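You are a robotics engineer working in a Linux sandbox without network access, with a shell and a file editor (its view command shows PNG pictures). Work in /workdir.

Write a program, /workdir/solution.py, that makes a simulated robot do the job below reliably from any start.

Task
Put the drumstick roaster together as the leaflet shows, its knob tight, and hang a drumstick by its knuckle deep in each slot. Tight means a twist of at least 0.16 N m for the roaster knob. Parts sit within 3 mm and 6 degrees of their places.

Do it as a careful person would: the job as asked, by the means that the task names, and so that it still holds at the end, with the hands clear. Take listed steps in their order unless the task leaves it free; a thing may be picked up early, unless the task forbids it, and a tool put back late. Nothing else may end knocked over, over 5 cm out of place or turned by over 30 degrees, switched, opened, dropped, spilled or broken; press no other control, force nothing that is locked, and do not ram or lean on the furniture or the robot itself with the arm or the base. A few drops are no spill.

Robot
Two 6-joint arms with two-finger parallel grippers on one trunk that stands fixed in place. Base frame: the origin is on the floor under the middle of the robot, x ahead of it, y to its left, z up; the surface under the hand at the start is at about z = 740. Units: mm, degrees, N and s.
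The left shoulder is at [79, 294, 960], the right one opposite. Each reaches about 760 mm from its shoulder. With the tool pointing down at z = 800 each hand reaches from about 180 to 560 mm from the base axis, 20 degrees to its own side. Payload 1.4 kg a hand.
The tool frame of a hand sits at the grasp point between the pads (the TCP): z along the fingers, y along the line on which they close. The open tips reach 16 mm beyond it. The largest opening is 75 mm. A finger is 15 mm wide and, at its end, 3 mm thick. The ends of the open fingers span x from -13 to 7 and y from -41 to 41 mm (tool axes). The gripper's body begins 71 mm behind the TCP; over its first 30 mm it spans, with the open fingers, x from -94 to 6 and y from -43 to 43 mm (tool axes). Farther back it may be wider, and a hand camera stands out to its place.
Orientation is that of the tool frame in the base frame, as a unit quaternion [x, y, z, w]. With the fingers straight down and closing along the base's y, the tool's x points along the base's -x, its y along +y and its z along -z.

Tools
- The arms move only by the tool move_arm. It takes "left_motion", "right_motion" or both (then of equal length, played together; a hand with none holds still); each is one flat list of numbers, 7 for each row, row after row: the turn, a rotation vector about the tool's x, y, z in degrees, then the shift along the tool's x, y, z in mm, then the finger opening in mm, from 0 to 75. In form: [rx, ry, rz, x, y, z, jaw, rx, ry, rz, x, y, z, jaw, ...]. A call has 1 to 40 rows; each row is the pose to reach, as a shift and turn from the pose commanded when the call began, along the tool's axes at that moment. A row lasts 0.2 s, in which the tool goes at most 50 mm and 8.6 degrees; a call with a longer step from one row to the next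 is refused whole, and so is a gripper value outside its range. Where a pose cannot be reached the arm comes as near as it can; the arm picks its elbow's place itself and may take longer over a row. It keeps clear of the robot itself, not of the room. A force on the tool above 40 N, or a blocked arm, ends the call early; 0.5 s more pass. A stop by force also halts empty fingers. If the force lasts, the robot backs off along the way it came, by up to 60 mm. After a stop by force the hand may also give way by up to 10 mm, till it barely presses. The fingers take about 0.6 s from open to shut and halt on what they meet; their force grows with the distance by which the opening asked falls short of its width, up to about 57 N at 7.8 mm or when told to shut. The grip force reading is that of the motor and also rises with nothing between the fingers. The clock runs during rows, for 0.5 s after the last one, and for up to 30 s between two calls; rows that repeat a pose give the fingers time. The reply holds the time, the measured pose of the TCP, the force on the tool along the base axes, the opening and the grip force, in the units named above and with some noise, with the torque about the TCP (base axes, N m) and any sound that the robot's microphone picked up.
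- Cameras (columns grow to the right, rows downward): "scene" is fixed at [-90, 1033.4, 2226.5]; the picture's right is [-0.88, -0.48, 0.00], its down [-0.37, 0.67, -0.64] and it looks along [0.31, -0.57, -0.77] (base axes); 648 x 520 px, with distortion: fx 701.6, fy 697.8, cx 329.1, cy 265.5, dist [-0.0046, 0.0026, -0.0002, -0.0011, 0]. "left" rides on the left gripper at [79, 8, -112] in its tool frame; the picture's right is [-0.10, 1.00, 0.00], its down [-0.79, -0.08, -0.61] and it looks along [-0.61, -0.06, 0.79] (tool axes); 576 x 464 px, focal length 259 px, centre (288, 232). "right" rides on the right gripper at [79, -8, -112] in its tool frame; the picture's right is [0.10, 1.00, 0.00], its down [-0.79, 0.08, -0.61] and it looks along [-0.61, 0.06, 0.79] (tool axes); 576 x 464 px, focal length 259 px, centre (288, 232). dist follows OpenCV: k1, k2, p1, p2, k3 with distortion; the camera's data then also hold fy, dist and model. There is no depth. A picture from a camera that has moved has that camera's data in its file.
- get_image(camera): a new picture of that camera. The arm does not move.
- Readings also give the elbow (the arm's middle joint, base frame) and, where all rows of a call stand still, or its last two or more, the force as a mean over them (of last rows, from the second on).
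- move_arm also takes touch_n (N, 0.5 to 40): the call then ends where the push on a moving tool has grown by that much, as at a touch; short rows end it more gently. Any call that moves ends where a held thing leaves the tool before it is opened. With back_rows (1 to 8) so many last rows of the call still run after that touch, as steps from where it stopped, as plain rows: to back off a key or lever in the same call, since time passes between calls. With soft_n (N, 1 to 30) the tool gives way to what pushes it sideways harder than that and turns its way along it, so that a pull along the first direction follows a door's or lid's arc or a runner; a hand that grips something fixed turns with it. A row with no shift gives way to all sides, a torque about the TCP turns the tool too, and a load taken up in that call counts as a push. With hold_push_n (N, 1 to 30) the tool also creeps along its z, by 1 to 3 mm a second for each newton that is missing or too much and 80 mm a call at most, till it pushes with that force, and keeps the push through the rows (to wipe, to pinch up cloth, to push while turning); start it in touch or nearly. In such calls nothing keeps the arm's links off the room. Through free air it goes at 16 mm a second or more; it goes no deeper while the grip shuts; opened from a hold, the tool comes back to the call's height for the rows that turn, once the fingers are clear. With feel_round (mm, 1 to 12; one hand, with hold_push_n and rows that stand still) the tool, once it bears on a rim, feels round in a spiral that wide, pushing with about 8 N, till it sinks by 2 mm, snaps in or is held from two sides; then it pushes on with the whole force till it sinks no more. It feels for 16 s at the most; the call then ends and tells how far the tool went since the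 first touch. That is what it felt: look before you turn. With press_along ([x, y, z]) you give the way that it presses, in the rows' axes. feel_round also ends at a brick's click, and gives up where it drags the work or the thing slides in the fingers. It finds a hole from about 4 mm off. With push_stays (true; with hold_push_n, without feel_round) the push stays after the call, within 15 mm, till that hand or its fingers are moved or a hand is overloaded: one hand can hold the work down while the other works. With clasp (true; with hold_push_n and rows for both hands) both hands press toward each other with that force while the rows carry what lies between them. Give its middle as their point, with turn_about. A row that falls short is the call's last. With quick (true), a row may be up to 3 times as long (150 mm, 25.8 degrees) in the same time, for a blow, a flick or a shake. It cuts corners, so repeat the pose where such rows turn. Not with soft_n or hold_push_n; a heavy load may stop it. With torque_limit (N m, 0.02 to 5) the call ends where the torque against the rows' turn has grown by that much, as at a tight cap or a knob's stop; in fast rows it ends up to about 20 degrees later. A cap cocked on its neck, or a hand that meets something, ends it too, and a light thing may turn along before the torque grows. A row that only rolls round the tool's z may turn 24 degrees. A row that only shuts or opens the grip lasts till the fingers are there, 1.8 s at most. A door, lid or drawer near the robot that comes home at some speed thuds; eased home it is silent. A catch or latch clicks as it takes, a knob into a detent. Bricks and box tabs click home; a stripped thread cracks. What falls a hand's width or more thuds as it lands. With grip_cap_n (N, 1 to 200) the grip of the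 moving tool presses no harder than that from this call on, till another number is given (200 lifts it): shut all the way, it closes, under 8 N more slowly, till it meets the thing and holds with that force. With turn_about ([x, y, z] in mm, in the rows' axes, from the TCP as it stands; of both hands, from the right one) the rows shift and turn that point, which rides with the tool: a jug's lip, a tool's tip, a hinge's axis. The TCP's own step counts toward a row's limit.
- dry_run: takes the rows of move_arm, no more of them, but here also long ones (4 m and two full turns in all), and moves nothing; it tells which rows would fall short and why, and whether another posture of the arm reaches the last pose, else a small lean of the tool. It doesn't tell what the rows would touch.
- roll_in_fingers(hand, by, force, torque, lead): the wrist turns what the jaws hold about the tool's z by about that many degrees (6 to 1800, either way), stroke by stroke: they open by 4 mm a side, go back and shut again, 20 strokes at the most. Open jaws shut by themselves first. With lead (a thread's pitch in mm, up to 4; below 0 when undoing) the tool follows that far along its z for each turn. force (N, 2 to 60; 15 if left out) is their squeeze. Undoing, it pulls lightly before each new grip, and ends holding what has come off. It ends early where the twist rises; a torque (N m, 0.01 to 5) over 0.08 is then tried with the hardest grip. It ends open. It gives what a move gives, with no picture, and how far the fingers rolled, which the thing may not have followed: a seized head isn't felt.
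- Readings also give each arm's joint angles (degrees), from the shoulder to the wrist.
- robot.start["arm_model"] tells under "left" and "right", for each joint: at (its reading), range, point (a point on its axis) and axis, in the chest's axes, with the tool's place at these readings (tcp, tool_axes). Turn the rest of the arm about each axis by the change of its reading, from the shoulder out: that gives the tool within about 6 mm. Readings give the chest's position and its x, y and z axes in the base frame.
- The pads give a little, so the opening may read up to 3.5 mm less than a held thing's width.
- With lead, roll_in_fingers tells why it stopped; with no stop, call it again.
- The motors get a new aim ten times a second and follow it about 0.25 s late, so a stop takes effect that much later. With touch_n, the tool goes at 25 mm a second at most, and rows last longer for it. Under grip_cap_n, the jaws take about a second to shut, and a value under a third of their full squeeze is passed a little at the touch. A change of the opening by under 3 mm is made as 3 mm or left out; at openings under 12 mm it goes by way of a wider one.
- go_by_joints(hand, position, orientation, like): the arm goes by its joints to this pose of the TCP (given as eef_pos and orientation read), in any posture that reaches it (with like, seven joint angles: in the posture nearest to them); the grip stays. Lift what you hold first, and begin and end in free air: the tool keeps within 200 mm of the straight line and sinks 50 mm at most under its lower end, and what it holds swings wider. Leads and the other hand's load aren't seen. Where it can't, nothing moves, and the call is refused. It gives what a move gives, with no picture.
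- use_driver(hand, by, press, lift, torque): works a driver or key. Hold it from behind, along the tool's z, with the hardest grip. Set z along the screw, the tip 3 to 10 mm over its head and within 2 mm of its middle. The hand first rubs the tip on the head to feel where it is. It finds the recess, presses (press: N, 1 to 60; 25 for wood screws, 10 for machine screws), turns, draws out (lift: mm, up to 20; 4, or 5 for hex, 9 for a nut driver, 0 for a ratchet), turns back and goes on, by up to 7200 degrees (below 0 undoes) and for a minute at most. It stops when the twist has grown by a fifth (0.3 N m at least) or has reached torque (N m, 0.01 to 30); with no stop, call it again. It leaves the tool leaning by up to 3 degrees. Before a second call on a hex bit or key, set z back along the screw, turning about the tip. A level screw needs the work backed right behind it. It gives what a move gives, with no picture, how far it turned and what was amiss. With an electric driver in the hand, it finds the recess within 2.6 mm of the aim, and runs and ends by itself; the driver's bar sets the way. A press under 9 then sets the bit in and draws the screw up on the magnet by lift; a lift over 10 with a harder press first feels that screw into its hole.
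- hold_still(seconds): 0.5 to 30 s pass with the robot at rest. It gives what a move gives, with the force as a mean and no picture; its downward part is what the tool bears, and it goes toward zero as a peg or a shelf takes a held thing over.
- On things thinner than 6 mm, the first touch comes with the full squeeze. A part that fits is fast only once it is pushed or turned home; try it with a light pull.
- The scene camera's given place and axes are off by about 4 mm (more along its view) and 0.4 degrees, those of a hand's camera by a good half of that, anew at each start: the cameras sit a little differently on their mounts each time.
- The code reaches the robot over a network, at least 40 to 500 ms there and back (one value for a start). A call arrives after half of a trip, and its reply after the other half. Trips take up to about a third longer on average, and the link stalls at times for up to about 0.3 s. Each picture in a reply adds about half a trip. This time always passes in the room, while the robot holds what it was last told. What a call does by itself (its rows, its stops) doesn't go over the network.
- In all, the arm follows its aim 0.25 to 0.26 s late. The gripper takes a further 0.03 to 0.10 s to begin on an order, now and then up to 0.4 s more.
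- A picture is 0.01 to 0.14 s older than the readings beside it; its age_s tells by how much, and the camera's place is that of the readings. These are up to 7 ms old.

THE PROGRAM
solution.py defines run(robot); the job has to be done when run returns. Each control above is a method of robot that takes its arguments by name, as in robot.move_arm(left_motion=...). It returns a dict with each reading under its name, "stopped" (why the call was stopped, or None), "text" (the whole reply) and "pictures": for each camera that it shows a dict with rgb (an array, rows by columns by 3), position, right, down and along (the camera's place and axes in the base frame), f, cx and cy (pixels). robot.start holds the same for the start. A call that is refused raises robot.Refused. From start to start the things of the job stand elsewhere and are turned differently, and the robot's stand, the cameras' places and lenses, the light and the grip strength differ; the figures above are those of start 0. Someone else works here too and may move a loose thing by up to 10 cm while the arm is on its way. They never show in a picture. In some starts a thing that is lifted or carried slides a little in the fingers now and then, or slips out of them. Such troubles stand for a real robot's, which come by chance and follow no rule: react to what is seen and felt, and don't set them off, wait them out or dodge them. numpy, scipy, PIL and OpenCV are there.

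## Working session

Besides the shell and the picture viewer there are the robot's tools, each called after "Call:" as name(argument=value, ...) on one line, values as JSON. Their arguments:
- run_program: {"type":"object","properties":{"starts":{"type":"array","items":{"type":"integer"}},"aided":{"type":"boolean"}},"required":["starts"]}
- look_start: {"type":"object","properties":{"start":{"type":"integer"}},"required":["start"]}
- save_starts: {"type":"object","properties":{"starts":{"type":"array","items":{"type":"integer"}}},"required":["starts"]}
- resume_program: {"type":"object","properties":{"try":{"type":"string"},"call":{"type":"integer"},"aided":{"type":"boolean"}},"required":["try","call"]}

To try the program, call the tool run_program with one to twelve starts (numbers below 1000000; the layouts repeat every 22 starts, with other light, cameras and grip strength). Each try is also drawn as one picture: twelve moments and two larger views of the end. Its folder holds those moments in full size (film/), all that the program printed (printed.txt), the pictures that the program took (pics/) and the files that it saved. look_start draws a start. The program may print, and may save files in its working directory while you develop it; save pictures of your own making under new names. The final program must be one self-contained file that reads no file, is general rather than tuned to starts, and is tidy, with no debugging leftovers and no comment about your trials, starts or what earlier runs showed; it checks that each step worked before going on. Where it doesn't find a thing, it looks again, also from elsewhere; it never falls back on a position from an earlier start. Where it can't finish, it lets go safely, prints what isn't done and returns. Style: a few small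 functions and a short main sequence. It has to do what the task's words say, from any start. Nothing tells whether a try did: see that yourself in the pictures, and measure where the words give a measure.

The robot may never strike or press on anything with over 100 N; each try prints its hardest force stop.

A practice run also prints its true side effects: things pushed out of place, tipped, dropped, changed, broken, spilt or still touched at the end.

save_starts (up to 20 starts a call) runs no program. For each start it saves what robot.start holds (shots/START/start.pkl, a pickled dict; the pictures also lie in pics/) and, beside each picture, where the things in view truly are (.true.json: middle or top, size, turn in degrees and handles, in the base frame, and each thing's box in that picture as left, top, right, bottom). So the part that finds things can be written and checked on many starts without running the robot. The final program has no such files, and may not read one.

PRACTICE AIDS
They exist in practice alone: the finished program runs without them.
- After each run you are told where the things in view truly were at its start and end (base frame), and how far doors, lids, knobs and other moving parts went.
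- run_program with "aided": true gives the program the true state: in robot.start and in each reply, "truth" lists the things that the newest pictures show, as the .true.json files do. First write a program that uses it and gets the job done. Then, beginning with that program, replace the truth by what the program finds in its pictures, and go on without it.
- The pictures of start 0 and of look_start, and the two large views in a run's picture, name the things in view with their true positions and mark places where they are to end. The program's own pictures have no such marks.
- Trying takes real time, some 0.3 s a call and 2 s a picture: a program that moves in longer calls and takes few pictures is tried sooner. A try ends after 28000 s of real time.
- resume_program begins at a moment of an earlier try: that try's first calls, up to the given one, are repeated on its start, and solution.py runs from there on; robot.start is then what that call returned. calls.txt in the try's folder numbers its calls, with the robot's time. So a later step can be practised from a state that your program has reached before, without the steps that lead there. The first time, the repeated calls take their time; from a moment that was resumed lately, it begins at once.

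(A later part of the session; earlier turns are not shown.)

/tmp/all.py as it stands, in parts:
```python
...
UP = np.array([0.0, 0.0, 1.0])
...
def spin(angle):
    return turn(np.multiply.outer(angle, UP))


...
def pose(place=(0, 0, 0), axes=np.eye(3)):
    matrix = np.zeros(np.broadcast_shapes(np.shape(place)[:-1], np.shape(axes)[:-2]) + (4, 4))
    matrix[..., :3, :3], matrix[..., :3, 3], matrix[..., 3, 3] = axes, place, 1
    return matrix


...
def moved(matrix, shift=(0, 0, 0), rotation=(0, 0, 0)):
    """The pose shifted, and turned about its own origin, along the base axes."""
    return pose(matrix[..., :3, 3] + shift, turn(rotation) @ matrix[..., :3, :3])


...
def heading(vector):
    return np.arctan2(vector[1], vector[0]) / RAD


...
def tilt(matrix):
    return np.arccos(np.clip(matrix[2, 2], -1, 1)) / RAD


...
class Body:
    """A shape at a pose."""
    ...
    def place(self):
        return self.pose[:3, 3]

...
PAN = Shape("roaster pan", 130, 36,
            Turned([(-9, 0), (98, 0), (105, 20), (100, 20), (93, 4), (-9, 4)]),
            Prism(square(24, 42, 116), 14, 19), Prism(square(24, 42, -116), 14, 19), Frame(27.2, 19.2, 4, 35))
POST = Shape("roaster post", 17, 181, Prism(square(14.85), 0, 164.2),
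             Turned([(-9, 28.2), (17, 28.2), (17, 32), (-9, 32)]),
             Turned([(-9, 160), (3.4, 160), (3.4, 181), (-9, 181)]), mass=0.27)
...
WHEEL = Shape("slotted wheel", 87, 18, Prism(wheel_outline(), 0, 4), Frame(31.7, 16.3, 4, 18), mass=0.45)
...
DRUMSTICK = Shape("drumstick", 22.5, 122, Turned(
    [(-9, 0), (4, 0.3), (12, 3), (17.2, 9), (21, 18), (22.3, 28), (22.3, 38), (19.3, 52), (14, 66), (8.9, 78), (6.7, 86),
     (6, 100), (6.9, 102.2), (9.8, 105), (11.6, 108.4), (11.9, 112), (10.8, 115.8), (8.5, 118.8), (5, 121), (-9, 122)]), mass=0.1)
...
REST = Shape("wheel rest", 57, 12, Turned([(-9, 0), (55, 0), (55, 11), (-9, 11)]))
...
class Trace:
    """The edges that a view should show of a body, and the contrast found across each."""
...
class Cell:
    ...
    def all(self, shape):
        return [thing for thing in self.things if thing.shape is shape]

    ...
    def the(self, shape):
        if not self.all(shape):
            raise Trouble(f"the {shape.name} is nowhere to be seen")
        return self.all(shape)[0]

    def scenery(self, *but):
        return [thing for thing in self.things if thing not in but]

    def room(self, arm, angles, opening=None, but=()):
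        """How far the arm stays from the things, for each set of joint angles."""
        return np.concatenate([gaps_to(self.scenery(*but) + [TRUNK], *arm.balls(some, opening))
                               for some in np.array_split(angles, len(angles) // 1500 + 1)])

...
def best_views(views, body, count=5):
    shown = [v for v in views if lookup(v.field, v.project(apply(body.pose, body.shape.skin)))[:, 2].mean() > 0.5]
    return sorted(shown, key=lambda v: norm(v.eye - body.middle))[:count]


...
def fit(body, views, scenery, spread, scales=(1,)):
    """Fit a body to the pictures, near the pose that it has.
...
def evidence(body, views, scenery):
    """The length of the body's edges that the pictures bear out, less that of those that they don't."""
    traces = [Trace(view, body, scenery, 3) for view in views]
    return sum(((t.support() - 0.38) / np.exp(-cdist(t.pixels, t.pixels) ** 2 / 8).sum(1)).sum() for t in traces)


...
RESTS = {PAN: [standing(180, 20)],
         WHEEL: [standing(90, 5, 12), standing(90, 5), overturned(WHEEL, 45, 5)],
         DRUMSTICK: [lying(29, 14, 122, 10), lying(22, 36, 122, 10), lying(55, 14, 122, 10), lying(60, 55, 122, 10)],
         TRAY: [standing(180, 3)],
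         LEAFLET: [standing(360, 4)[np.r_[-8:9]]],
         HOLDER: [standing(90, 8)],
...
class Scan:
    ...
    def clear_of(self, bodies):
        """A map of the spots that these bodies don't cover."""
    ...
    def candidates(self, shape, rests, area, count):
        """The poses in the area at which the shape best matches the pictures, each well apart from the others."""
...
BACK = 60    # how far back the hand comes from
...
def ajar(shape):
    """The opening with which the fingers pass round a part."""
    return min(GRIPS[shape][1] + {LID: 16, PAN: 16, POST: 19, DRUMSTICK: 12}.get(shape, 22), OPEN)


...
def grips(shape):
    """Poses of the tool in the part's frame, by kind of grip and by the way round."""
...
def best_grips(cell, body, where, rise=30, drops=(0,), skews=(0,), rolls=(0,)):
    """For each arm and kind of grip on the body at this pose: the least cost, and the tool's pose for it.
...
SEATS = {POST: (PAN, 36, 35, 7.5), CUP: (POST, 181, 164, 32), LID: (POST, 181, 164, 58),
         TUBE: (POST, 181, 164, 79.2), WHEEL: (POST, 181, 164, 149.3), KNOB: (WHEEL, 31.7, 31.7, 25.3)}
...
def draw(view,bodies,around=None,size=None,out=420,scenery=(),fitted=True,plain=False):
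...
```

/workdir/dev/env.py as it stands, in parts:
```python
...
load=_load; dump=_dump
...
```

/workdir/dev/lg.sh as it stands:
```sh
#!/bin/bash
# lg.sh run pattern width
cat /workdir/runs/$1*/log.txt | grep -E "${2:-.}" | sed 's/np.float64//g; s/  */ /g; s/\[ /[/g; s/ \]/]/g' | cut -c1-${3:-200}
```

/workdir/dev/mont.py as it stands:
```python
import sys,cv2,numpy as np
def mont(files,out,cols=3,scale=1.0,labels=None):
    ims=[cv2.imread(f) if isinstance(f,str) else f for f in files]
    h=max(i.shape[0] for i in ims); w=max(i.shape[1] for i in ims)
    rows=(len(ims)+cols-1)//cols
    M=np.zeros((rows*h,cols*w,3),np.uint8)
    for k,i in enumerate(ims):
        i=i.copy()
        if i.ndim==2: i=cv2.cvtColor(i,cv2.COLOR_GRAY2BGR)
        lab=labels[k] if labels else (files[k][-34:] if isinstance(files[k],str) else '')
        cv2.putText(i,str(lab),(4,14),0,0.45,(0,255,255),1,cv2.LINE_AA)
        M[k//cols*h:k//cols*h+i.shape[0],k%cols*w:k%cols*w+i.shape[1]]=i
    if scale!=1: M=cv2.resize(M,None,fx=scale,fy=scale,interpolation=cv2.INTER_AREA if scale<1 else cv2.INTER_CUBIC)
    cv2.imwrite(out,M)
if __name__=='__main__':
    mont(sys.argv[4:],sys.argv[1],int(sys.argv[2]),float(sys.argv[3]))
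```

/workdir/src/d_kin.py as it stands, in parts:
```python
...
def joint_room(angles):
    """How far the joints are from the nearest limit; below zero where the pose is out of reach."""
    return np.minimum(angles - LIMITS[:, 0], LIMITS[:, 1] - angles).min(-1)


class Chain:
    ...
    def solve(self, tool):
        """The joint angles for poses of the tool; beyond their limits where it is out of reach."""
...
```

Call:
run_program(starts=[54,60,61,62,64,65], aided=true)

```text
start 54: the program ran to its end; ended at 1869 s after 763 calls; force stops 0; side effects: none; picture: runs/036_start54/film.png
truly, at the start (base frame, mm): roaster pan middle [571.0, -39.0, 758.0], turned -166.0 degrees; roaster post middle [346.0, -281.0, 830.0], turned 72.0 degrees; smoke cup middle [346.0, -112.0, 756.0], turned -58.0 degrees; smoke cup lid middle [621.0, -557.0, 750.0], turned 177.0 degrees; spacer tube middle [412.0, -269.0, 775.0], turned -163.0 degrees; slotted wheel middle [563.0, -275.0, 761.0], turned -91.0 degrees; chicken drumstick middle [390.0, 361.0, 762.0], turned 178.0 degrees; chicken drumstick middle [453.0, 383.0, 762.0], turned 1.0 degrees; chicken drumstick middle [516.0, 406.0, 762.0], turned 174.0 degrees; chicken drumstick middle [579.0, 428.0, 762.0], turned 0.0 degrees; chicken drumstick middle [438.0, 227.0, 762.0], turned 179.0 degrees; chicken drumstick middle [501.0, 249.0, 762.0], turned -6.0 degrees; chicken drumstick middle [564.0, 272.0, 762.0], turned -178.0 degrees; chicken drumstick middle [627.0, 294.0, 762.0], turned -4.0 degrees; roaster knob middle [427.0, -460.0, 753.0], turned 32.0 degrees; sheet pan middle [508.0, 327.0, 746.0], turned -70.0 degrees
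truly, at the end (base frame, mm): roaster pan middle [418.0, -178.0, 758.0], turned -172.0 degrees; smoke cup middle [417.0, -177.0, 796.0], turned -2.0 degrees; smoke cup lid middle [418.0, -177.0, 816.0], turned -145.0 degrees; spacer tube middle [417.0, -177.0, 862.0], turned -113.0 degrees; slotted wheel middle [418.0, -178.0, 906.0], turned -81.0 degrees; chicken drumstick middle [365.0, -138.0, 855.0], turned -90.0 degrees; chicken drumstick middle [352.0, -187.0, 855.0], turned -110.0 degrees; chicken drumstick middle [473.0, -216.0, 855.0], turned -152.0 degrees; chicken drumstick middle [407.0, -112.0, 855.0], turned -129.0 degrees; chicken drumstick middle [458.0, -125.0, 855.0], turned -103.0 degrees; chicken drumstick middle [485.0, -169.0, 855.0], turned -110.0 degrees; chicken drumstick middle [427.0, -244.0, 855.0], turned -78.0 degrees; roaster knob middle [418.0, -178.0, 929.0], turned 43.0 degrees; sheet pan middle [508.0, 327.0, 746.0], turned -70.0 degrees; post holder middle [570.0, -420.0, 759.0], turned -90.0 degrees; wheel rest middle [563.0, -275.0, 746.0], turned -91.0 degrees
The roaster is put together, and a drumstick hangs in each slot.

start 60: the program ran to its end; ended at 1675 s after 724 calls; force stops 0; side effects: none; picture: runs/036_start60/film.png
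truly, at the start (base frame, mm): roaster pan middle [482.0, -164.0, 758.0], turned 3.0 degrees; roaster post middle [597.0, -632.0, 830.0], turned -61.0 degrees; smoke cup middle [374.0, -466.0, 756.0], turned -64.0 degrees; smoke cup lid middle [301.0, -567.0, 750.0], turned 31.0 degrees; spacer tube middle [377.0, -313.0, 775.0], turned 51.0 degrees; slotted wheel middle [552.0, -401.0, 761.0], turned -80.0 degrees; chicken drumstick middle [401.0, 231.0, 762.0], turned 160.0 degrees; chicken drumstick middle [468.0, 234.0, 762.0], turned -17.0 degrees; chicken drumstick middle [535.0, 236.0, 762.0], turned 156.0 degrees; chicken drumstick middle [602.0, 239.0, 762.0], turned -17.0 degrees; chicken drumstick middle [407.0, 90.0, 762.0], turned 161.0 degrees; chicken drumstick middle [474.0, 92.0, 762.0], turned -23.0 degrees; chicken drumstick middle [541.0, 94.0, 762.0], turned 164.0 degrees; chicken drumstick middle [607.0, 97.0, 762.0], turned -21.0 degrees; roaster knob middle [550.0, -702.0, 753.0], turned 167.0 degrees; sheet pan middle [504.0, 164.0, 746.0], turned -88.0 degrees
truly, at the end (base frame, mm): roaster pan middle [422.0, -200.0, 758.0], turned -1.0 degrees; smoke cup middle [423.0, -200.0, 796.0], turned -32.0 degrees; smoke cup lid middle [421.0, -199.0, 816.0], turned 88.0 degrees; spacer tube middle [421.0, -200.0, 862.0], turned 59.0 degrees; slotted wheel middle [423.0, -201.0, 906.0], turned -93.0 degrees; chicken drumstick middle [466.0, -251.0, 855.0], turned -134.0 degrees; chicken drumstick middle [356.0, -198.0, 855.0], turned -148.0 degrees; chicken drumstick middle [372.0, -246.0, 855.0], turned -117.0 degrees; chicken drumstick middle [426.0, -135.0, 855.0], turned -140.0 degrees; chicken drumstick middle [378.0, -152.0, 855.0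], turned -60.0 degrees; chicken drumstick middle [489.0, -205.0, 855.0], turned -117.0 degrees; chicken drumstick middle [473.0, -158.0, 855.0], turned -122.0 degrees; chicken drumstick middle [418.0, -267.0, 855.0], turned -118.0 degrees; roaster knob middle [422.0, -201.0, 929.0], turned -150.0 degrees; post holder middle [520.0, -570.0, 759.0], turned -90.0 degrees; wheel rest middle [552.0, -401.0, 746.0], turned -80.0 degrees
The roaster is put together, and a drumstick hangs in each slot.

start 61: the program ran to its end; ended at 2212 s after 978 calls; force stops 0; side effects: none; picture: runs/036_start61/film.png
truly, at the start (base frame, mm): roaster pan middle [458.0, 16.0, 758.0], turned -84.0 degrees; roaster post middle [557.0, -434.0, 830.0], turned -118.0 degrees; smoke cup middle [365.0, -171.0, 756.0], turned 92.0 degrees; smoke cup lid middle [338.0, -314.0, 750.0], turned -47.0 degrees; spacer tube middle [257.0, -297.0, 775.0], turned -88.0 degrees; slotted wheel middle [500.0, -230.0, 761.0], turned -90.0 degrees; chicken drumstick middle [347.0, 406.0, 762.0], turned 159.0 degrees; chicken drumstick middle [414.0, 408.0, 762.0], turned -18.0 degrees; chicken drumstick middle [481.0, 409.0, 762.0], turned 155.0 degrees; chicken drumstick middle [548.0, 410.0, 762.0], turned -18.0 degrees; chicken drumstick middle [350.0, 264.0, 762.0], turned 160.0 degrees; chicken drumstick middle [417.0, 266.0, 762.0], turned -24.0 degrees; chicken drumstick middle [484.0, 267.0, 762.0], turned 163.0 degrees; chicken drumstick middle [551.0, 268.0, 762.0], turned -22.0 degrees; roaster knob middle [331.0, -435.0, 753.0], turned -86.0 degrees; post holder middle [490.0, -403.0, 759.0], turned -59.0 degrees
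truly, at the end (base frame, mm): roaster pan middle [375.0, -82.0, 758.0], turned -79.0 degrees; smoke cup middle [377.0, -81.0, 796.0], turned 164.0 degrees; smoke cup lid middle [377.0, -81.0, 816.0], turned 40.0 degrees; spacer tube middle [376.0, -80.0, 862.0], turned -109.0 degrees; slotted wheel middle [376.0, -82.0, 906.0], turned -78.0 degrees; chicken drumstick middle [311.0, -96.0, 855.0], turned -80.0 degrees; chicken drumstick middle [441.0, -69.0, 855.0], turned -107.0 degrees; chicken drumstick middle [338.0, -137.0, 855.0], turned -102.0 degrees; chicken drumstick middle [362.0, -14.0, 855.0], turned -34.0 degrees; chicken drumstick middle [434.0, -120.0, 855.0], turned -136.0 degrees; chicken drumstick middle [413.0, -26.0, 855.0], turned -128.0 degrees; chicken drumstick middle [319.0, -47.0, 855.0], turned -33.0 degrees; chicken drumstick middle [388.0, -147.0, 855.0], turned -21.0 degrees; roaster knob middle [376.0, -82.0, 929.0], turned -2.0 degrees; post holder middle [490.0, -403.0, 759.0], turned -59.0 degrees; sheet pan middle [449.0, 337.0, 746.0], turned -89.0 degrees
Starting over: the right arm was stopped: out of reach
Starting over: the left arm was stopped: stopped in row 8 (left hand): the held thing left the tool; the commanded pose is now the measured one
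The roaster is put together, and a drumstick hangs in each slot.

start 62: the program ran to its end; ended at 1659 s after 732 calls; force stops 0; side effects: none; picture: runs/036_start62/film.png
truly, at the start (base frame, mm): roaster pan middle [504.0, -159.0, 758.0], turned 3.0 degrees; roaster post middle [342.0, -603.0, 830.0], turned 116.0 degrees; smoke cup middle [295.0, -62.0, 756.0], turned 132.0 degrees; smoke cup lid middle [353.0, -518.0, 750.0], turned 151.0 degrees; spacer tube middle [302.0, -239.0, 775.0], turned -138.0 degrees; slotted wheel middle [502.0, -376.0, 761.0], turned -91.0 degrees; chicken drumstick middle [383.0, 323.0, 762.0], turned 136.0 degrees; chicken drumstick middle [445.0, 298.0, 762.0], turned -41.0 degrees; chicken drumstick middle [508.0, 273.0, 762.0], turned 132.0 degrees; chicken drumstick middle [570.0, 248.0, 762.0], turned -41.0 degrees; chicken drumstick middle [330.0, 191.0, 762.0], turned 137.0 degrees; chicken drumstick middle [393.0, 166.0, 762.0], turned -47.0 degrees; chicken drumstick middle [455.0, 141.0, 762.0], turned 140.0 degrees; chicken drumstick middle [517.0, 116.0, 762.0], turned -45.0 degrees; roaster knob middle [364.0, -318.0, 753.0], turned -21.0 degrees; sheet pan middle [450.0, 219.0, 746.0], turned -112.0 degrees
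truly, at the end (base frame, mm): roaster pan middle [443.0, -183.0, 758.0], turned -1.0 degrees; smoke cup middle [443.0, -183.0, 796.0], turned 51.0 degrees; smoke cup lid middle [442.0, -183.0, 816.0], turned -155.0 degrees; spacer tube middle [445.0, -183.0, 862.0], turned 172.0 degrees; slotted wheel middle [442.0, -183.0, 906.0], turned -93.0 degrees; chicken drumstick middle [509.0, -188.0, 855.0], turned -150.0 degrees; chicken drumstick middle [375.0, -181.0, 855.0], turned -131.0 degrees; chicken drumstick middle [492.0, -139.0, 855.0], turned -122.0 degrees; chicken drumstick middle [437.0, -250.0, 855.0], turned -90.0 degrees; chicken drumstick middle [486.0, -234.0, 855.0], turned 166.0 degrees; chicken drumstick middle [393.0, -227.0, 855.0], turned -105.0 degrees; chicken drumstick middle [397.0, -134.0, 855.0], turned -117.0 degrees; chicken drumstick middle [447.0, -116.0, 855.0], turned -161.0 degrees; roaster knob middle [443.0, -183.0, 929.0], turned 3.0 degrees; post holder middle [520.0, -520.0, 759.0], turned -90.0 degrees; wheel rest middle [502.0, -376.0, 746.0], turned -91.0 degrees
The roaster is put together, and a drumstick hangs in each slot.

start 64: the program ran to its end; ended at 1640 s after 749 calls; force stops 0; side effects: none; picture: runs/036_start64/film.png
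truly, at the start (base frame, mm): roaster pan middle [533.0, -41.0, 758.0], turned 85.0 degrees; roaster post middle [425.0, -309.0, 830.0], turned -121.0 degrees; smoke cup middle [327.0, -26.0, 756.0], turned 71.0 degrees; smoke cup lid middle [467.0, -550.0, 750.0], turned 13.0 degrees; spacer tube middle [351.0, -377.0, 775.0], turned -129.0 degrees; slotted wheel middle [550.0, -280.0, 761.0], turned -90.0 degrees; chicken drumstick middle [421.0, 383.0, 762.0], turned 150.0 degrees; chicken drumstick middle [487.0, 374.0, 762.0], turned -27.0 degrees; chicken drumstick middle [553.0, 365.0, 762.0], turned 146.0 degrees; chicken drumstick middle [620.0, 356.0, 762.0], turned -27.0 degrees; chicken drumstick middle [401.0, 243.0, 762.0], turned 151.0 degrees; chicken drumstick middle [468.0, 233.0, 762.0], turned -33.0 degrees; chicken drumstick middle [534.0, 224.0, 762.0], turned 154.0 degrees; chicken drumstick middle [600.0, 215.0, 762.0], turned -31.0 degrees; roaster knob middle [384.0, -448.0, 753.0], turned -180.0 degrees; sheet pan middle [510.0, 299.0, 746.0], turned -98.0 degrees
truly, at the end (base frame, mm): roaster pan middle [414.0, -163.0, 758.0], turned 84.0 degrees; smoke cup middle [414.0, -162.0, 796.0], turned 111.0 degrees; smoke cup lid middle [413.0, -163.0, 816.0], turned 54.0 degrees; spacer tube middle [414.0, -163.0, 862.0], turned -45.0 degrees; slotted wheel middle [414.0, -163.0, 906.0], turned -95.0 degrees; chicken drumstick middle [348.0, -158.0, 855.0], turned -136.0 degrees; chicken drumstick middle [364.0, -208.0, 855.0], turned -74.0 degrees; chicken drumstick middle [465.0, -120.0, 855.0], turned -124.0 degrees; chicken drumstick middle [371.0, -112.0, 855.0], turned -58.0 degrees; chicken drumstick middle [456.0, -215.0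, 855.0], turned -118.0 degrees; chicken drumstick middle [481.0, -168.0, 855.0], turned -151.0 degrees; chicken drumstick middle [420.0, -97.0, 855.0], turned -44.0 degrees; chicken drumstick middle [409.0, -229.0, 855.0], turned -113.0 degrees; roaster knob middle [414.0, -163.0, 929.0], turned -171.0 degrees; sheet pan middle [510.0, 299.0, 746.0], turned -98.0 degrees; post holder middle [570.0, -420.0, 759.0], turned -90.0 degrees
The roaster is put together, and a drumstick hangs in each slot.

start 65: the program ran to its end; ended at 877 s after 435 calls; force stops 0; side effects: none; picture: runs/036_start65/film.png
truly, at the start (base frame, mm): roaster pan middle [554.0, 25.0, 758.0], turned -93.0 degrees; roaster post middle [613.0, -386.0, 830.0], turned -92.0 degrees; smoke cup middle [372.0, -213.0, 756.0], turned -157.0 degrees; smoke cup lid middle [362.0, -444.0, 750.0], turned -92.0 degrees; spacer tube middle [402.0, -347.0, 775.0], turned -43.0 degrees; slotted wheel middle [542.0, -220.0, 761.0], turned -85.0 degrees; chicken drumstick middle [382.0, 426.0, 762.0], turned 157.0 degrees; chicken drumstick middle [449.0, 424.0, 762.0], turned -20.0 degrees; chicken drumstick middle [516.0, 423.0, 762.0], turned 153.0 degrees; chicken drumstick middle [583.0, 421.0, 762.0], turned -21.0 degrees; chicken drumstick middle [379.0, 284.0, 762.0], turned 158.0 degrees; chicken drumstick middle [446.0, 282.0, 762.0], turned -26.0 degrees; chicken drumstick middle [513.0, 281.0, 762.0], turned 161.0 degrees; chicken drumstick middle [580.0, 279.0, 762.0], turned -24.0 degrees; roaster knob middle [491.0, -486.0, 753.0], turned 94.0 degrees; post holder middle [559.0, -376.0, 759.0], turned -91.0 degrees
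truly, at the end (base frame, mm): roaster pan middle [554.0, 25.0, 758.0], turned -93.0 degrees; roaster post middle [554.0, 25.0, 838.0], turned -93.0 degrees; smoke cup middle [554.0, 25.0, 796.0], turned -105.0 degrees; smoke cup lid middle [553.0, 24.0, 816.0], turned 14.0 degrees; spacer tube middle [554.0, 26.0, 862.0], turned 41.0 degrees; slotted wheel middle [542.0, -220.0, 761.0], turned -85.0 degrees; chicken drumstick middle [382.0, 426.0, 762.0], turned 157.0 degrees; chicken drumstick middle [449.0, 424.0, 762.0], turned -20.0 degrees; chicken drumstick middle [516.0, 423.0, 762.0], turned 153.0 degrees; chicken drumstick middle [583.0, 421.0, 762.0], turned -21.0 degrees; chicken drumstick middle [379.0, 284.0, 762.0], turned 158.0 degrees; chicken drumstick middle [446.0, 282.0, 762.0], turned -26.0 degrees; chicken drumstick middle [513.0, 281.0, 762.0], turned 161.0 degrees; chicken drumstick middle [580.0, 279.0, 762.0], turned -24.0 degrees; roaster knob middle [491.0, -486.0, 753.0], turned 94.0 degrees; sheet pan middle [481.0, 353.0, 746.0], turned -91.0 degrees
Starting over: the right arm was stopped: stopped in row 9 (right hand): the held thing left the tool; the commanded pose is now the measured one
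Starting over: no grip will do for the slotted wheel
Starting over: no grip will do for the slotted wheel
Starting over: no grip will do for the slotted wheel
Starting over: no grip will do for the slotted wheel
Starting over: no grip will do for the slotted wheel
Starting over: no grip will do for the slotted wheel
Not done: fit the slotted wheel, fit the roaster knob, tighten the knob, hang a drumstick, hang a drumstick, hang a drumstick, hang a drumstick, hang a drumstick, hang a drumstick, hang a drumstick, hang a drumstick
```

```bash
cd /workdir/dev; ./lg.sh 036_start54 'NOW' 250; python - <<'E'
from env import *
f=open('/workdir/runs/036_start54/rec.pkl','rb'); n=-1; S={}
while True:
    try: name,k,r=pickle.load(f)
    except EOFError: break
    n+=1
    if n>725:
        for t in r.get('truth') or []:
            if 'drum' in t['name']: S[tuple(np.round(np.array(t['centre'])/10))]=t['centre']
print(len(S),list(S.values()))
E
./lg.sh 036_start65 'TROUBLE|PLAN|FOUND|NOW|STOP|gripped|MB' 220;  ./lg.sh 036_start61 . 200 | grep -B6 TROUBLE; grep -h -o 'MB [0-9]*' ../runs/036*/log.txt | sort -k2 -n | tail -1
```

```text
[763 1869s 182c] NOW pan 0.77 tick 0.68 tick 0.70 tick 0.67 tick 0.65 tick 0.65 tick 0.73 tick 0.72 tick 0.68 tray 0.67 flet 0.70 lder 0.83 rest 0.00 7 6:67.0 2:65.8 0:67.3 3:66.3 1:66.7 5:67.6 4:66.6 7:68.7
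8 [[365.0, -138.0, 855.0], [352.0, -187.0, 855.0], [473.0, -216.0, 855.0], [407.0, -112.0, 855.0], [458.0, -125.0, 855.0], [485.0, -169.0, 855.0], [380.0, -233.0, 855.0], [427.0, -244.0, 855.0]]
[38 65s 95c] FOUND pan 0.64 heel 0.70 tick 0.71 tick 0.67 tick 0.65 tick 0.64 tick 0.62 tick 0.61 tick 0.61 tick 0.59 tray 0.55 flet 0.69 lder 0.80 tube 0.80 knob 0.75 lid 0.73 cup 0.63 post 0.59 rest 0.00
[38 65s 95c] CHECKPOINT start of work MB 547 call 38
[38 65s 96c] PLAN roaster post right 1.52 tool z [0.7 -0.04 -0.71] at [606.11 -399.85 827.85] None
[50 116s 96c] gripped 15.6 51.7 [1.43 -0.42 -0.38 0. -0.05 -0.13]
[84 182s 99c] CHECKPOINT done roaster post MB 547 call 84
[84 182s 100c] PLAN smoke cup right 3.87 tool z [0.61 -0.35 -0.71] at [367.48 -221.05 757.15] None
[96 208s 101c] gripped 54.5 51.9 [-0.98 0.11 -2.67 0.03 -0.03 0.15]
[119 248s 102c] CHECKPOINT done smoke cup MB 547 call 119
[119 248s 103c] PLAN smoke cup lid right 3.26 tool z [0.18 -0.68 -0.71] at [353.16 -453.44 750.7] None
[131 270s 103c] gripped 32.0 51.6 [1.55 -1.28 1.25 -0.17 -0.18 0.11]
[132 272s 103c] STOP stopped in row 9 (right hand): the held thing left the tool; the commanded pose is now the measured one []
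[132 272s 103c] TROUBLE the right arm was stopped: stopped in row 9 (right hand): the held thing left the tool; the commanded pose is now the measured one [('fit_part', 1628), ('fetch', 1538), ('slide', 874), ('follow', 
[132 272s 104c] CHECKPOINT trouble MB 547 call 132
[173 343s 119c] NOW pan 0.61 heel 0.69 tick 0.76 tick 0.63 tick 0.63 tick 0.66 tick 0.64 tick 0.58 tick 0.58 tick 0.62 tray 0.52 flet 0.69 lder 0.79 tube 0.78 knob 0.72 rest 0.00 lid 0.75 3
[173 343s 119c] CHECKPOINT start of work MB 769 call 173
[173 343s 120c] PLAN smoke cup lid right 3.28 tool z [0.18 -0.68 -0.71] at [351.93 -452.11 750.74] None
[185 383s 121c] gripped 32.0 52.0 [1.52 -1.37 0.91 -0.5 -0.2 -0.18]
[207 427s 125c] CHECKPOINT done smoke cup lid MB 769 call 207
[207 427s 126c] PLAN spacer tube right 2.07 tool z [0.49 -0.5 -0.71] at [395.79 -356.09 774.85] None
[219 450s 126c] gripped 30.2 51.8 [-0.46 -0.45 -1.33 0.08 0.12 -0.08]
[241 487s 128c] CHECKPOINT done spacer tube MB 769 call 241
[241 487s 128c] TROUBLE no grip will do for the slotted wheel [('fit_part', 1628), ('fetch', 1535), ('plan', 1426)]
[241 487s 128c] CHECKPOINT trouble MB 769 call 241
[279 559s 140c] NOW pan 0.61 heel 0.72 tick 0.71 tick 0.66 tick 0.62 tick 0.71 tick 0.63 tick 0.58 tick 0.60 tick 0.60 tray 0.58 flet 0.66 lder 0.77 knob 0.72 rest 0.00 5
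[279 559s 140c] CHECKPOINT start of work MB 797 call 279
[279 559s 141c] TROUBLE no grip will do for the slotted wheel [('fit_part', 1628), ('fetch', 1535), ('plan', 1426)]
[279 559s 141c] CHECKPOINT trouble MB 797 call 279
[317 633s 155c] NOW pan 0.61 heel 0.72 tick 0.73 tick 0.68 tick 0.61 tick 0.70 tick 0.65 tick 0.61 tick 0.60 tick 0.65 tray 0.59 flet 0.72 lder 0.78 knob 0.74 rest 0.00 5
[317 633s 155c] CHECKPOINT start of work MB 813 call 317
[317 633s 155c] TROUBLE no grip will do for the slotted wheel [('fit_part', 1628), ('fetch', 1535), ('plan', 1426)]
[317 633s 155c] CHECKPOINT trouble MB 813 call 317
[355 707s 168c] NOW pan 0.61 heel 0.69 tick 0.76 tick 0.61 tick 0.64 tick 0.69 tick 0.65 tick 0.59 tick 0.59 tick 0.63 tray 0.53 flet 0.64 lder 0.78 knob 0.73 rest 0.00 5
[355 707s 168c] CHECKPOINT start of work MB 818 call 355
[355 707s 169c] TROUBLE no grip will do for the slotted wheel [('fit_part', 1628), ('fetch', 1535), ('plan', 1426)]
[355 707s 169c] CHECKPOINT trouble MB 818 call 355
[393 783s 184c] NOW pan 0.61 heel 0.72 tick 0.68 tick 0.66 tick 0.63 tick 0.70 tick 0.63 tick 0.59 tick 0.63 tick 0.62 tray 0.57 flet 0.66 lder 0.77 knob 0.75 rest 0.00 5
[393 783s 184c] CHECKPOINT start of work MB 818 call 393
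[393 783s 184c] TROUBLE no grip will do for the slotted wheel [('fit_part', 1628), ('fetch', 1535), ('plan', 1426)]
[393 783s 184c] CHECKPOINT trouble MB 818 call 393
[431 860s 197c] NOW pan 0.61 heel 0.71 tick 0.75 tick 0.67 tick 0.62 tick 0.71 tick 0.64 tick 0.61 tick 0.59 tick 0.61 tray 0.56 flet 0.70 lder 0.79 knob 0.75 rest 0.00 5
[431 860s 197c] CHECKPOINT start of work MB 818 call 431
[431 860s 197c] TROUBLE no grip will do for the slotted wheel [('fit_part', 1628), ('fetch', 1535), ('plan', 1426)]
[431 860s 197c] CHECKPOINT trouble MB 818 call 431
[508 1167s 134c] locate drumstick 0.66 [-1.35 -1.11 0.2 -0.18 1.16 0.35]
[508 1167s 134c] true: stick [492.0, 29.0, 887.0] err [2.18 -12.99 -1.43] tilt 18/19.2 yaw -104/103
[514 1179s 134c] locate drumstick 0.64 [-0.24 -0.32 0.01 0.33 0.39 0.03]
[514 1179s 134c] true: stick [491.0, 28.0, 886.0] err [3.34 -12.63 -0.6] tilt 18/19.7 yaw -104/103
[517 1185s 134c] gripped 22.1 21.4 [-1.27 -0.1 -0.68 -0.01 -0.09 0.08]
[521 1198s 135c] STOP None ["right hand out of reach, approached as far as the arm can: row 29 (row 29: the arm would meet the robot's body; short by 8.0 mm and 0.0 degrees)"]
[521 1198s 135c] TROUBLE the right arm was stopped: out of reach [('hang_one', 2015), ('slide_in', 1936), ('go', 1013), ('follow', 863), ('play', 844), ('send', 821)]
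--
[611 1400s 161c] locate drumstick 0.66 [-0.47 1.01 -0.81 0.48 -0.02 -0.1]
[611 1400s 161c] true: stick [551.0, 268.0, 762.0] err [2.31 -11.08 -0.] tilt 97/97.3 yaw -22/92
[613 1404s 162c] locate drumstick 0.68 [0.85 -0.12 0.09 -0.26 -0.04 -0.36]
[613 1404s 162c] true: stick [551.0, 268.0, 762.0] err [3.55 -11.25 -0.18] tilt 97/97.6 yaw -22/92
[622 1424s 162c] gripped 40.9 14.5 [1.57 -0.24 2.69 -0.31 -0.42 0.14]
[623 1427s 162c] STOP stopped in row 8 (left hand): the held thing left the tool; the commanded pose is now the measured one []
[623 1427s 162c] TROUBLE the left arm was stopped: stopped in row 8 (left hand): the held thing left the tool; the commanded pose is now the measured one [('hang_one', 2011), ('fetch', 1538), ('slide'
MB 818
```

```bash
cd /workdir/dev && cat > t52.py <<'E'
from env import *
cell,tag,n=load('/workdir/runs/036_start65/cp_241.pkl')
part,base=cell.the(WHEEL),cell.the(POST)
below, over, enters, home = SEATS[WHEEL]
print(part.pose,base.pose,[ (b.shape.name,b.place) for b in cell.things if b.shape is not DRUMSTICK])
goal=base.pose@pose(home*UP)
there=best_grips(cell,part,goal,over+20-home)[0]; here=best_grips(cell,part,part.pose)[0]
g=grips(WHEEL); print('pitch',[round(float(np.degrees(np.arctan2(k[0,0,2],-k[0,2,2])))) for k in g])
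print('there',there); print('here',here)
for arm in cell.arms:
  for nm,where,rise in(('here',part.pose,30),('there',goal,over+20-home)):
    tools=where@g
    stops = arm.chain.solve(np.stack([tools, tools @ pose(-BACK * UP), moved(tools, rise * UP)]))
    j=joint_room(stops - arm.chain.errors[:6])
    k=j.min(0).argmax(1)
    print(arm.side,nm,'joints',j.min(0).max(1).round(), 'gaps',np.array([cell.room(arm,stops[:2,i,k[i]],ajar(WHEEL),[part]).min() for i in range(len(k))]).round())
E
python t52.py; sed -n '/^def joint_room/,/^class/p;/^LIMITS/p' ../src/d_kin.py
```

```text
[[   1.      0.07   -0.02  534.02]
 [   0.07   -1.      0.01 -232.06]
 [  -0.02   -0.01   -1.    758.75]
 [   0.      0.      0.      1.  ]] [[  1.     0.09   0.02 554.57]
 [ -0.09   1.    -0.    14.39]
 [ -0.02  -0.     1.   749.27]
 [  0.     0.     0.     1.  ]] [('roaster pan', array([553.28,  16.57, 739.99])), ('slotted wheel', array([ 534.02, -232.06,  758.75])), ('tray', array([492.45, 343.84, 739.85])), ('leaflet', array([849.86, -20.98, 739.05])), ('post holder', array([ 548.76, -388.09,  740.68])), ('spacer tube', array([556.63,  15.24, 826.59])), ('roaster knob', array([ 481.24, -498.47,  739.45])), ('smoke cup', array([553.56,  15.48, 777.77])), ('roaster post', array([554.57,  14.39, 749.27])), ('wheel rest', array([ 533.65, -231.89,  740.  ])), ('smoke cup lid', array([554.73,  13.43, 805.22]))]
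pitch [-8, 0, 8, 75, 83, 180, -52, -45, -37, -30, -22, -15, -8, 0, 8, 15, 23, 30, 38, 45, 53, 60, 68, 75, 83, 90]
there [[ inf  inf  inf 1.48 1.65  inf  inf  inf  inf  inf  inf  inf  inf  inf  inf  inf  inf  inf 1.69 1.14 1.15 1.21 1.33 1.45 1.64 2.  ]
 [ inf  inf  inf 1.78 1.86  inf  inf  inf  inf  inf  inf  inf  inf  inf  inf  inf  inf  inf  inf 1.9  1.29 1.34 1.51 1.77 1.93 2.2 ]]
here [[inf inf inf inf inf inf inf inf inf inf inf inf inf inf inf inf inf inf inf inf inf inf inf inf inf inf]
 [inf inf inf inf inf inf inf inf inf inf inf inf inf inf inf inf inf inf inf inf inf inf inf inf inf inf]]
left here joints [-47. -49. -45. -36. -49.  -7. -12. -20. -27. -32. -38. -43. -47. -49. -45. -40. -36. -31. -27. -27. -22. -20. -27. -36. -49. -60.] gaps [-144. -118. -128. -108.  -85.   -9. -133. -142. -148. -151. -151. -149. -145. -119. -129. -138. -145. -150. -153. -143. -139. -133. -123. -109.  -86.  -65.]
left there joints [-14. -14.  -9.  53.  37. -45.  -1.  -7.  -7.  -8. -10. -12. -14. -14.  -9.  -7.  -7.  -7.  17.  39.  54.  60.  56.  53.  37.  18.] gaps [ -1.  15.  22.  13.  14. -85.  14.  14.  11.   5.  -2.  -6.  -2.  16.  23.  16.   7.  14.  14.  14.  14.  14.  14.  14.  14.  14.]
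right here joints [-62. -62. -61. -64. -64.  26. -63. -61. -60. -58. -52. -57. -62. -62. -61. -61. -61. -61. -61. -61. -62. -62. -63. -64. -64. -55.] gaps [-234. -190. -206. -154. -115.   -4. -201. -222. -253. -262. -255. -245. -235. -191. -206. -220. -233. -244. -253. -261. -258. -227. -193. -156. -117.  -77.]
right there joints [-10. -11.  -7.  36.  33. -47.  -9.  -7.  -5.  -7.  -7.  -7. -10. -11.  -7.  -7.  -7.  -7.  -7.  16.  36.  46.  41.  36.  33.  24.] gaps [  2.  18.  21.   6.  11. -81.  14.  14.  14.  14.   7.  -3.   2.  19.  22.  19.  10.   4.  14.  14.  14.  13.  12.   6.  10.   2.]
LIMITS = np.array([(-120, 120), (-88, 118), (-69, 85), (-88, 88), (-88, 88), (-118, 118)])
def joint_room(angles):
    """How far the joints are from the nearest limit; below zero where the pose is out of reach."""
    return np.minimum(angles - LIMITS[:, 0], LIMITS[:, 1] - angles).min(-1)


class Chain:
```

```bash
cd /workdir/dev && cat > t53.py <<'E'
from env import *
cell,tag,n=load('/workdir/runs/036_start65/cp_38.pkl')
scan=cell.scan; w=cell.the(WHEEL); print(w.pose)
views=best_views(scan.views,w); known=cell.scenery(w,*cell.all(REST))
for where in scan.candidates(WHEEL,RESTS[WHEEL][0],scan.clear_of(cell.all(PAN)),3):
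    b=Body(WHEEL,where); fit(b,views,known,(4,2.5,2,2),(1,1.8)); print(where[:3,3],heading(where[:,0]),'->',b.place,heading(b.pose[:,0]),b.support,evidence(b,views,known))
T=[]
for name,p in (('flipped',w.pose),('up',pose((*w.place[:2],752),spin(4))),('up45',pose((*w.place[:2],752),spin(49)))):
    b=Body(WHEEL,p); fit(b,views,known,(2,2,2,1),(1,2.5)); print(name,b.place,tilt(b.pose),b.support,evidence(b,views,known))
    if name!='up45': T.append(np.hstack([draw(v,[b],None,70,360,known) for v in views[:4]]))
cv2.imwrite('/workdir/viz/m1.png',np.vstack(T))
E
python t53.py
```

```text
[[   1.     -0.06    0.01  533.65]
 [   0.06    1.     -0.   -231.89]
 [  -0.01    0.      1.    754.64]
 [   0.      0.      0.      1.  ]]
[ 534. -232.  752.] 5.0 -> [ 533.75 -231.94  754.63] 3.752394739672647 0.696510718035444 101.047313239802
[546. 380. 752.] 59.99999999999999 -> [542.88 378.99 748.2 ] 62.43538949513731 0.3232585038741966 -2.658572067759437
[576. 272. 752.] 59.99999999999999 -> [568.94 271.12 747.02] 53.65850565369229 0.3038440787216421 -5.645309528327585
flipped [ 533.48 -231.94  754.92] 0.8719271013144834 0.6970037832486679 94.88670791434343
up [ 533.8  -231.9   754.52] 0.8575774121245235 0.696127863549375 100.78702494228054
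up45 [ 533.84 -231.96  755.06] 1.3915143816204527 0.5912344759773429 70.3897454599622
```

View /workdir/viz/m1.png

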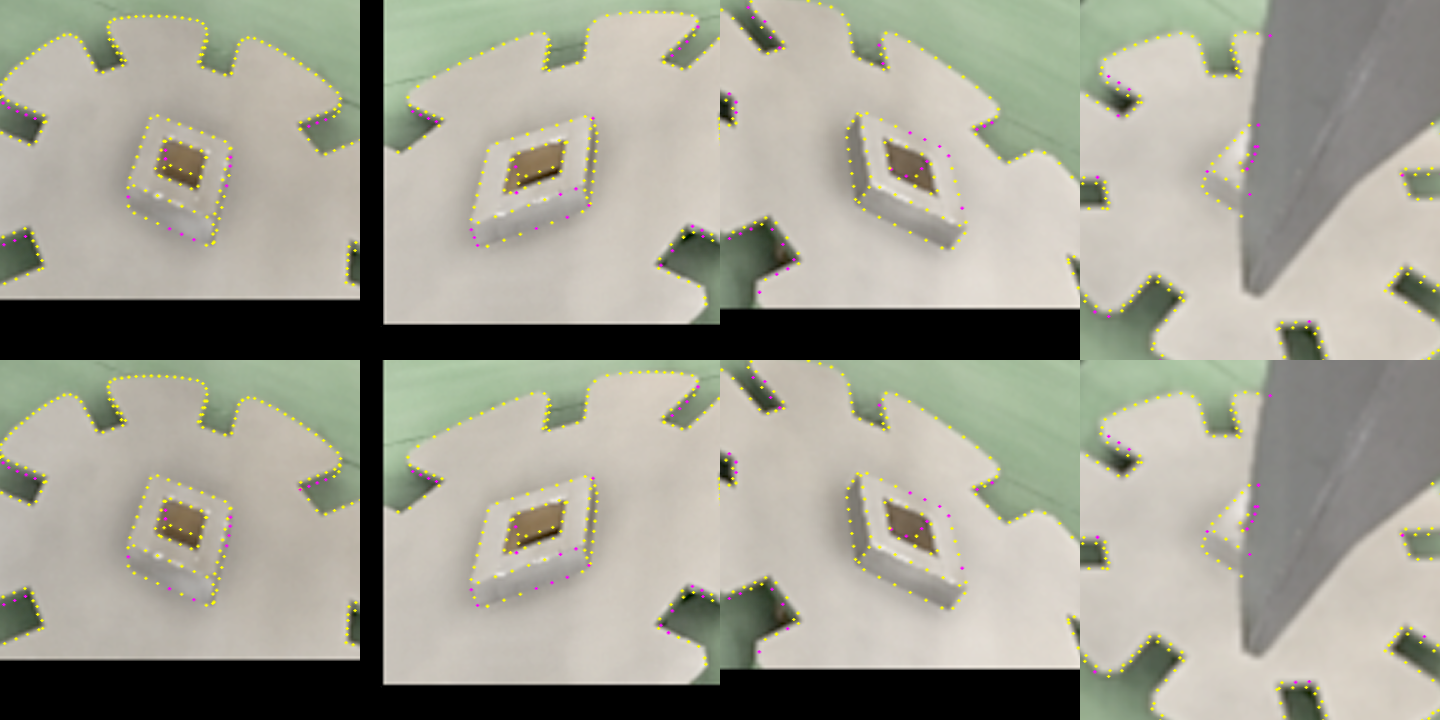

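```bash
cd /workdir/dev && cat > t53.py <<'E'
from env import *
T=[]
for cp in (173,279,317):
    cell,tag,n=load(f'/workdir/runs/036_start65/cp_{cp}.pkl')
    scan=cell.scan; w=cell.the(WHEEL); print(cp,tilt(w.pose))
    views=best_views(scan.views,w)
    for known in (cell.scenery(w,*cell.all(REST)),cell.scenery(w)):
      for name,p in (('flipped',w.pose),('up',pose((*w.place[:2],754),spin(4)))):
        b=Body(WHEEL,p); fit(b,views,known,(2,2,2,1),(1,2.5)); print(name,b.place,tilt(b.pose),b.support,evidence(b,views,known),[len(Trace(v,b,known,3).points) for v in views])
        if cp==173 and len(T)<2: T.append(np.hstack([draw(v,[b],None,100,360,known) for v in views[:4]]))
cv2.imwrite('/workdir/viz/m1.png',np.vstack(T))
E
python t53.py
```

```text
173 178.7315606306263
flipped [ 534.04 -232.11  759.22] 178.50867487806053 0.6900040087953853 83.86389223773938 [184, 191, 203, 245, 197]
up [ 533.33 -232.12  755.01] 0.8452230167955695 0.6878712374417806 75.30054381109096 [287, 259, 248, 309, 257]
flipped [ 533.87 -232.12  759.23] 178.60873701976203 0.6937911670887242 82.32024480039517 [183, 190, 204, 246, 197]
up [ 533.43 -232.14  755.01] 0.9323962245091474 0.6872294048437059 80.97184015781235 [287, 259, 248, 309, 257]
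279 178.6661121544815
flipped [ 533.62 -232.29  759.66] 178.67229359973896 0.706881821619283 123.22589737568995 [160, 224, 217, 133, 246]
up [ 533.53 -231.98  754.89] 0.9099560426125051 0.6953703203706889 110.54786309381805 [259, 324, 282, 194, 312]
flipped [ 533.65 -232.25  759.64] 178.6407132384954 0.7097599959867378 122.89117519310028 [160, 224, 217, 133, 246]
up [ 533.56 -231.96  754.88] 0.91148969894015 0.6973450770123095 111.88626214612094 [259, 324, 282, 194, 312]
317 178.43631863459748
flipped [ 533.71 -231.83  759.47] 178.43228660857955 0.7172746395040103 108.50211348985 [153, 176, 162, 219, 244]
up [ 533.36 -231.79  755.04] 1.0336018043307922 0.7073111306244415 111.99131352909387 [258, 286, 225, 272, 305]
flipped [ 533.66 -231.85  759.46] 178.46771967037816 0.7178276856360492 109.27768783242323 [153, 176, 162, 219, 244]
up [ 533.29 -231.8   755.06] 1.0036258840612264 0.7066501665641268 108.45921297754717 [258, 286, 225, 272, 305]
```

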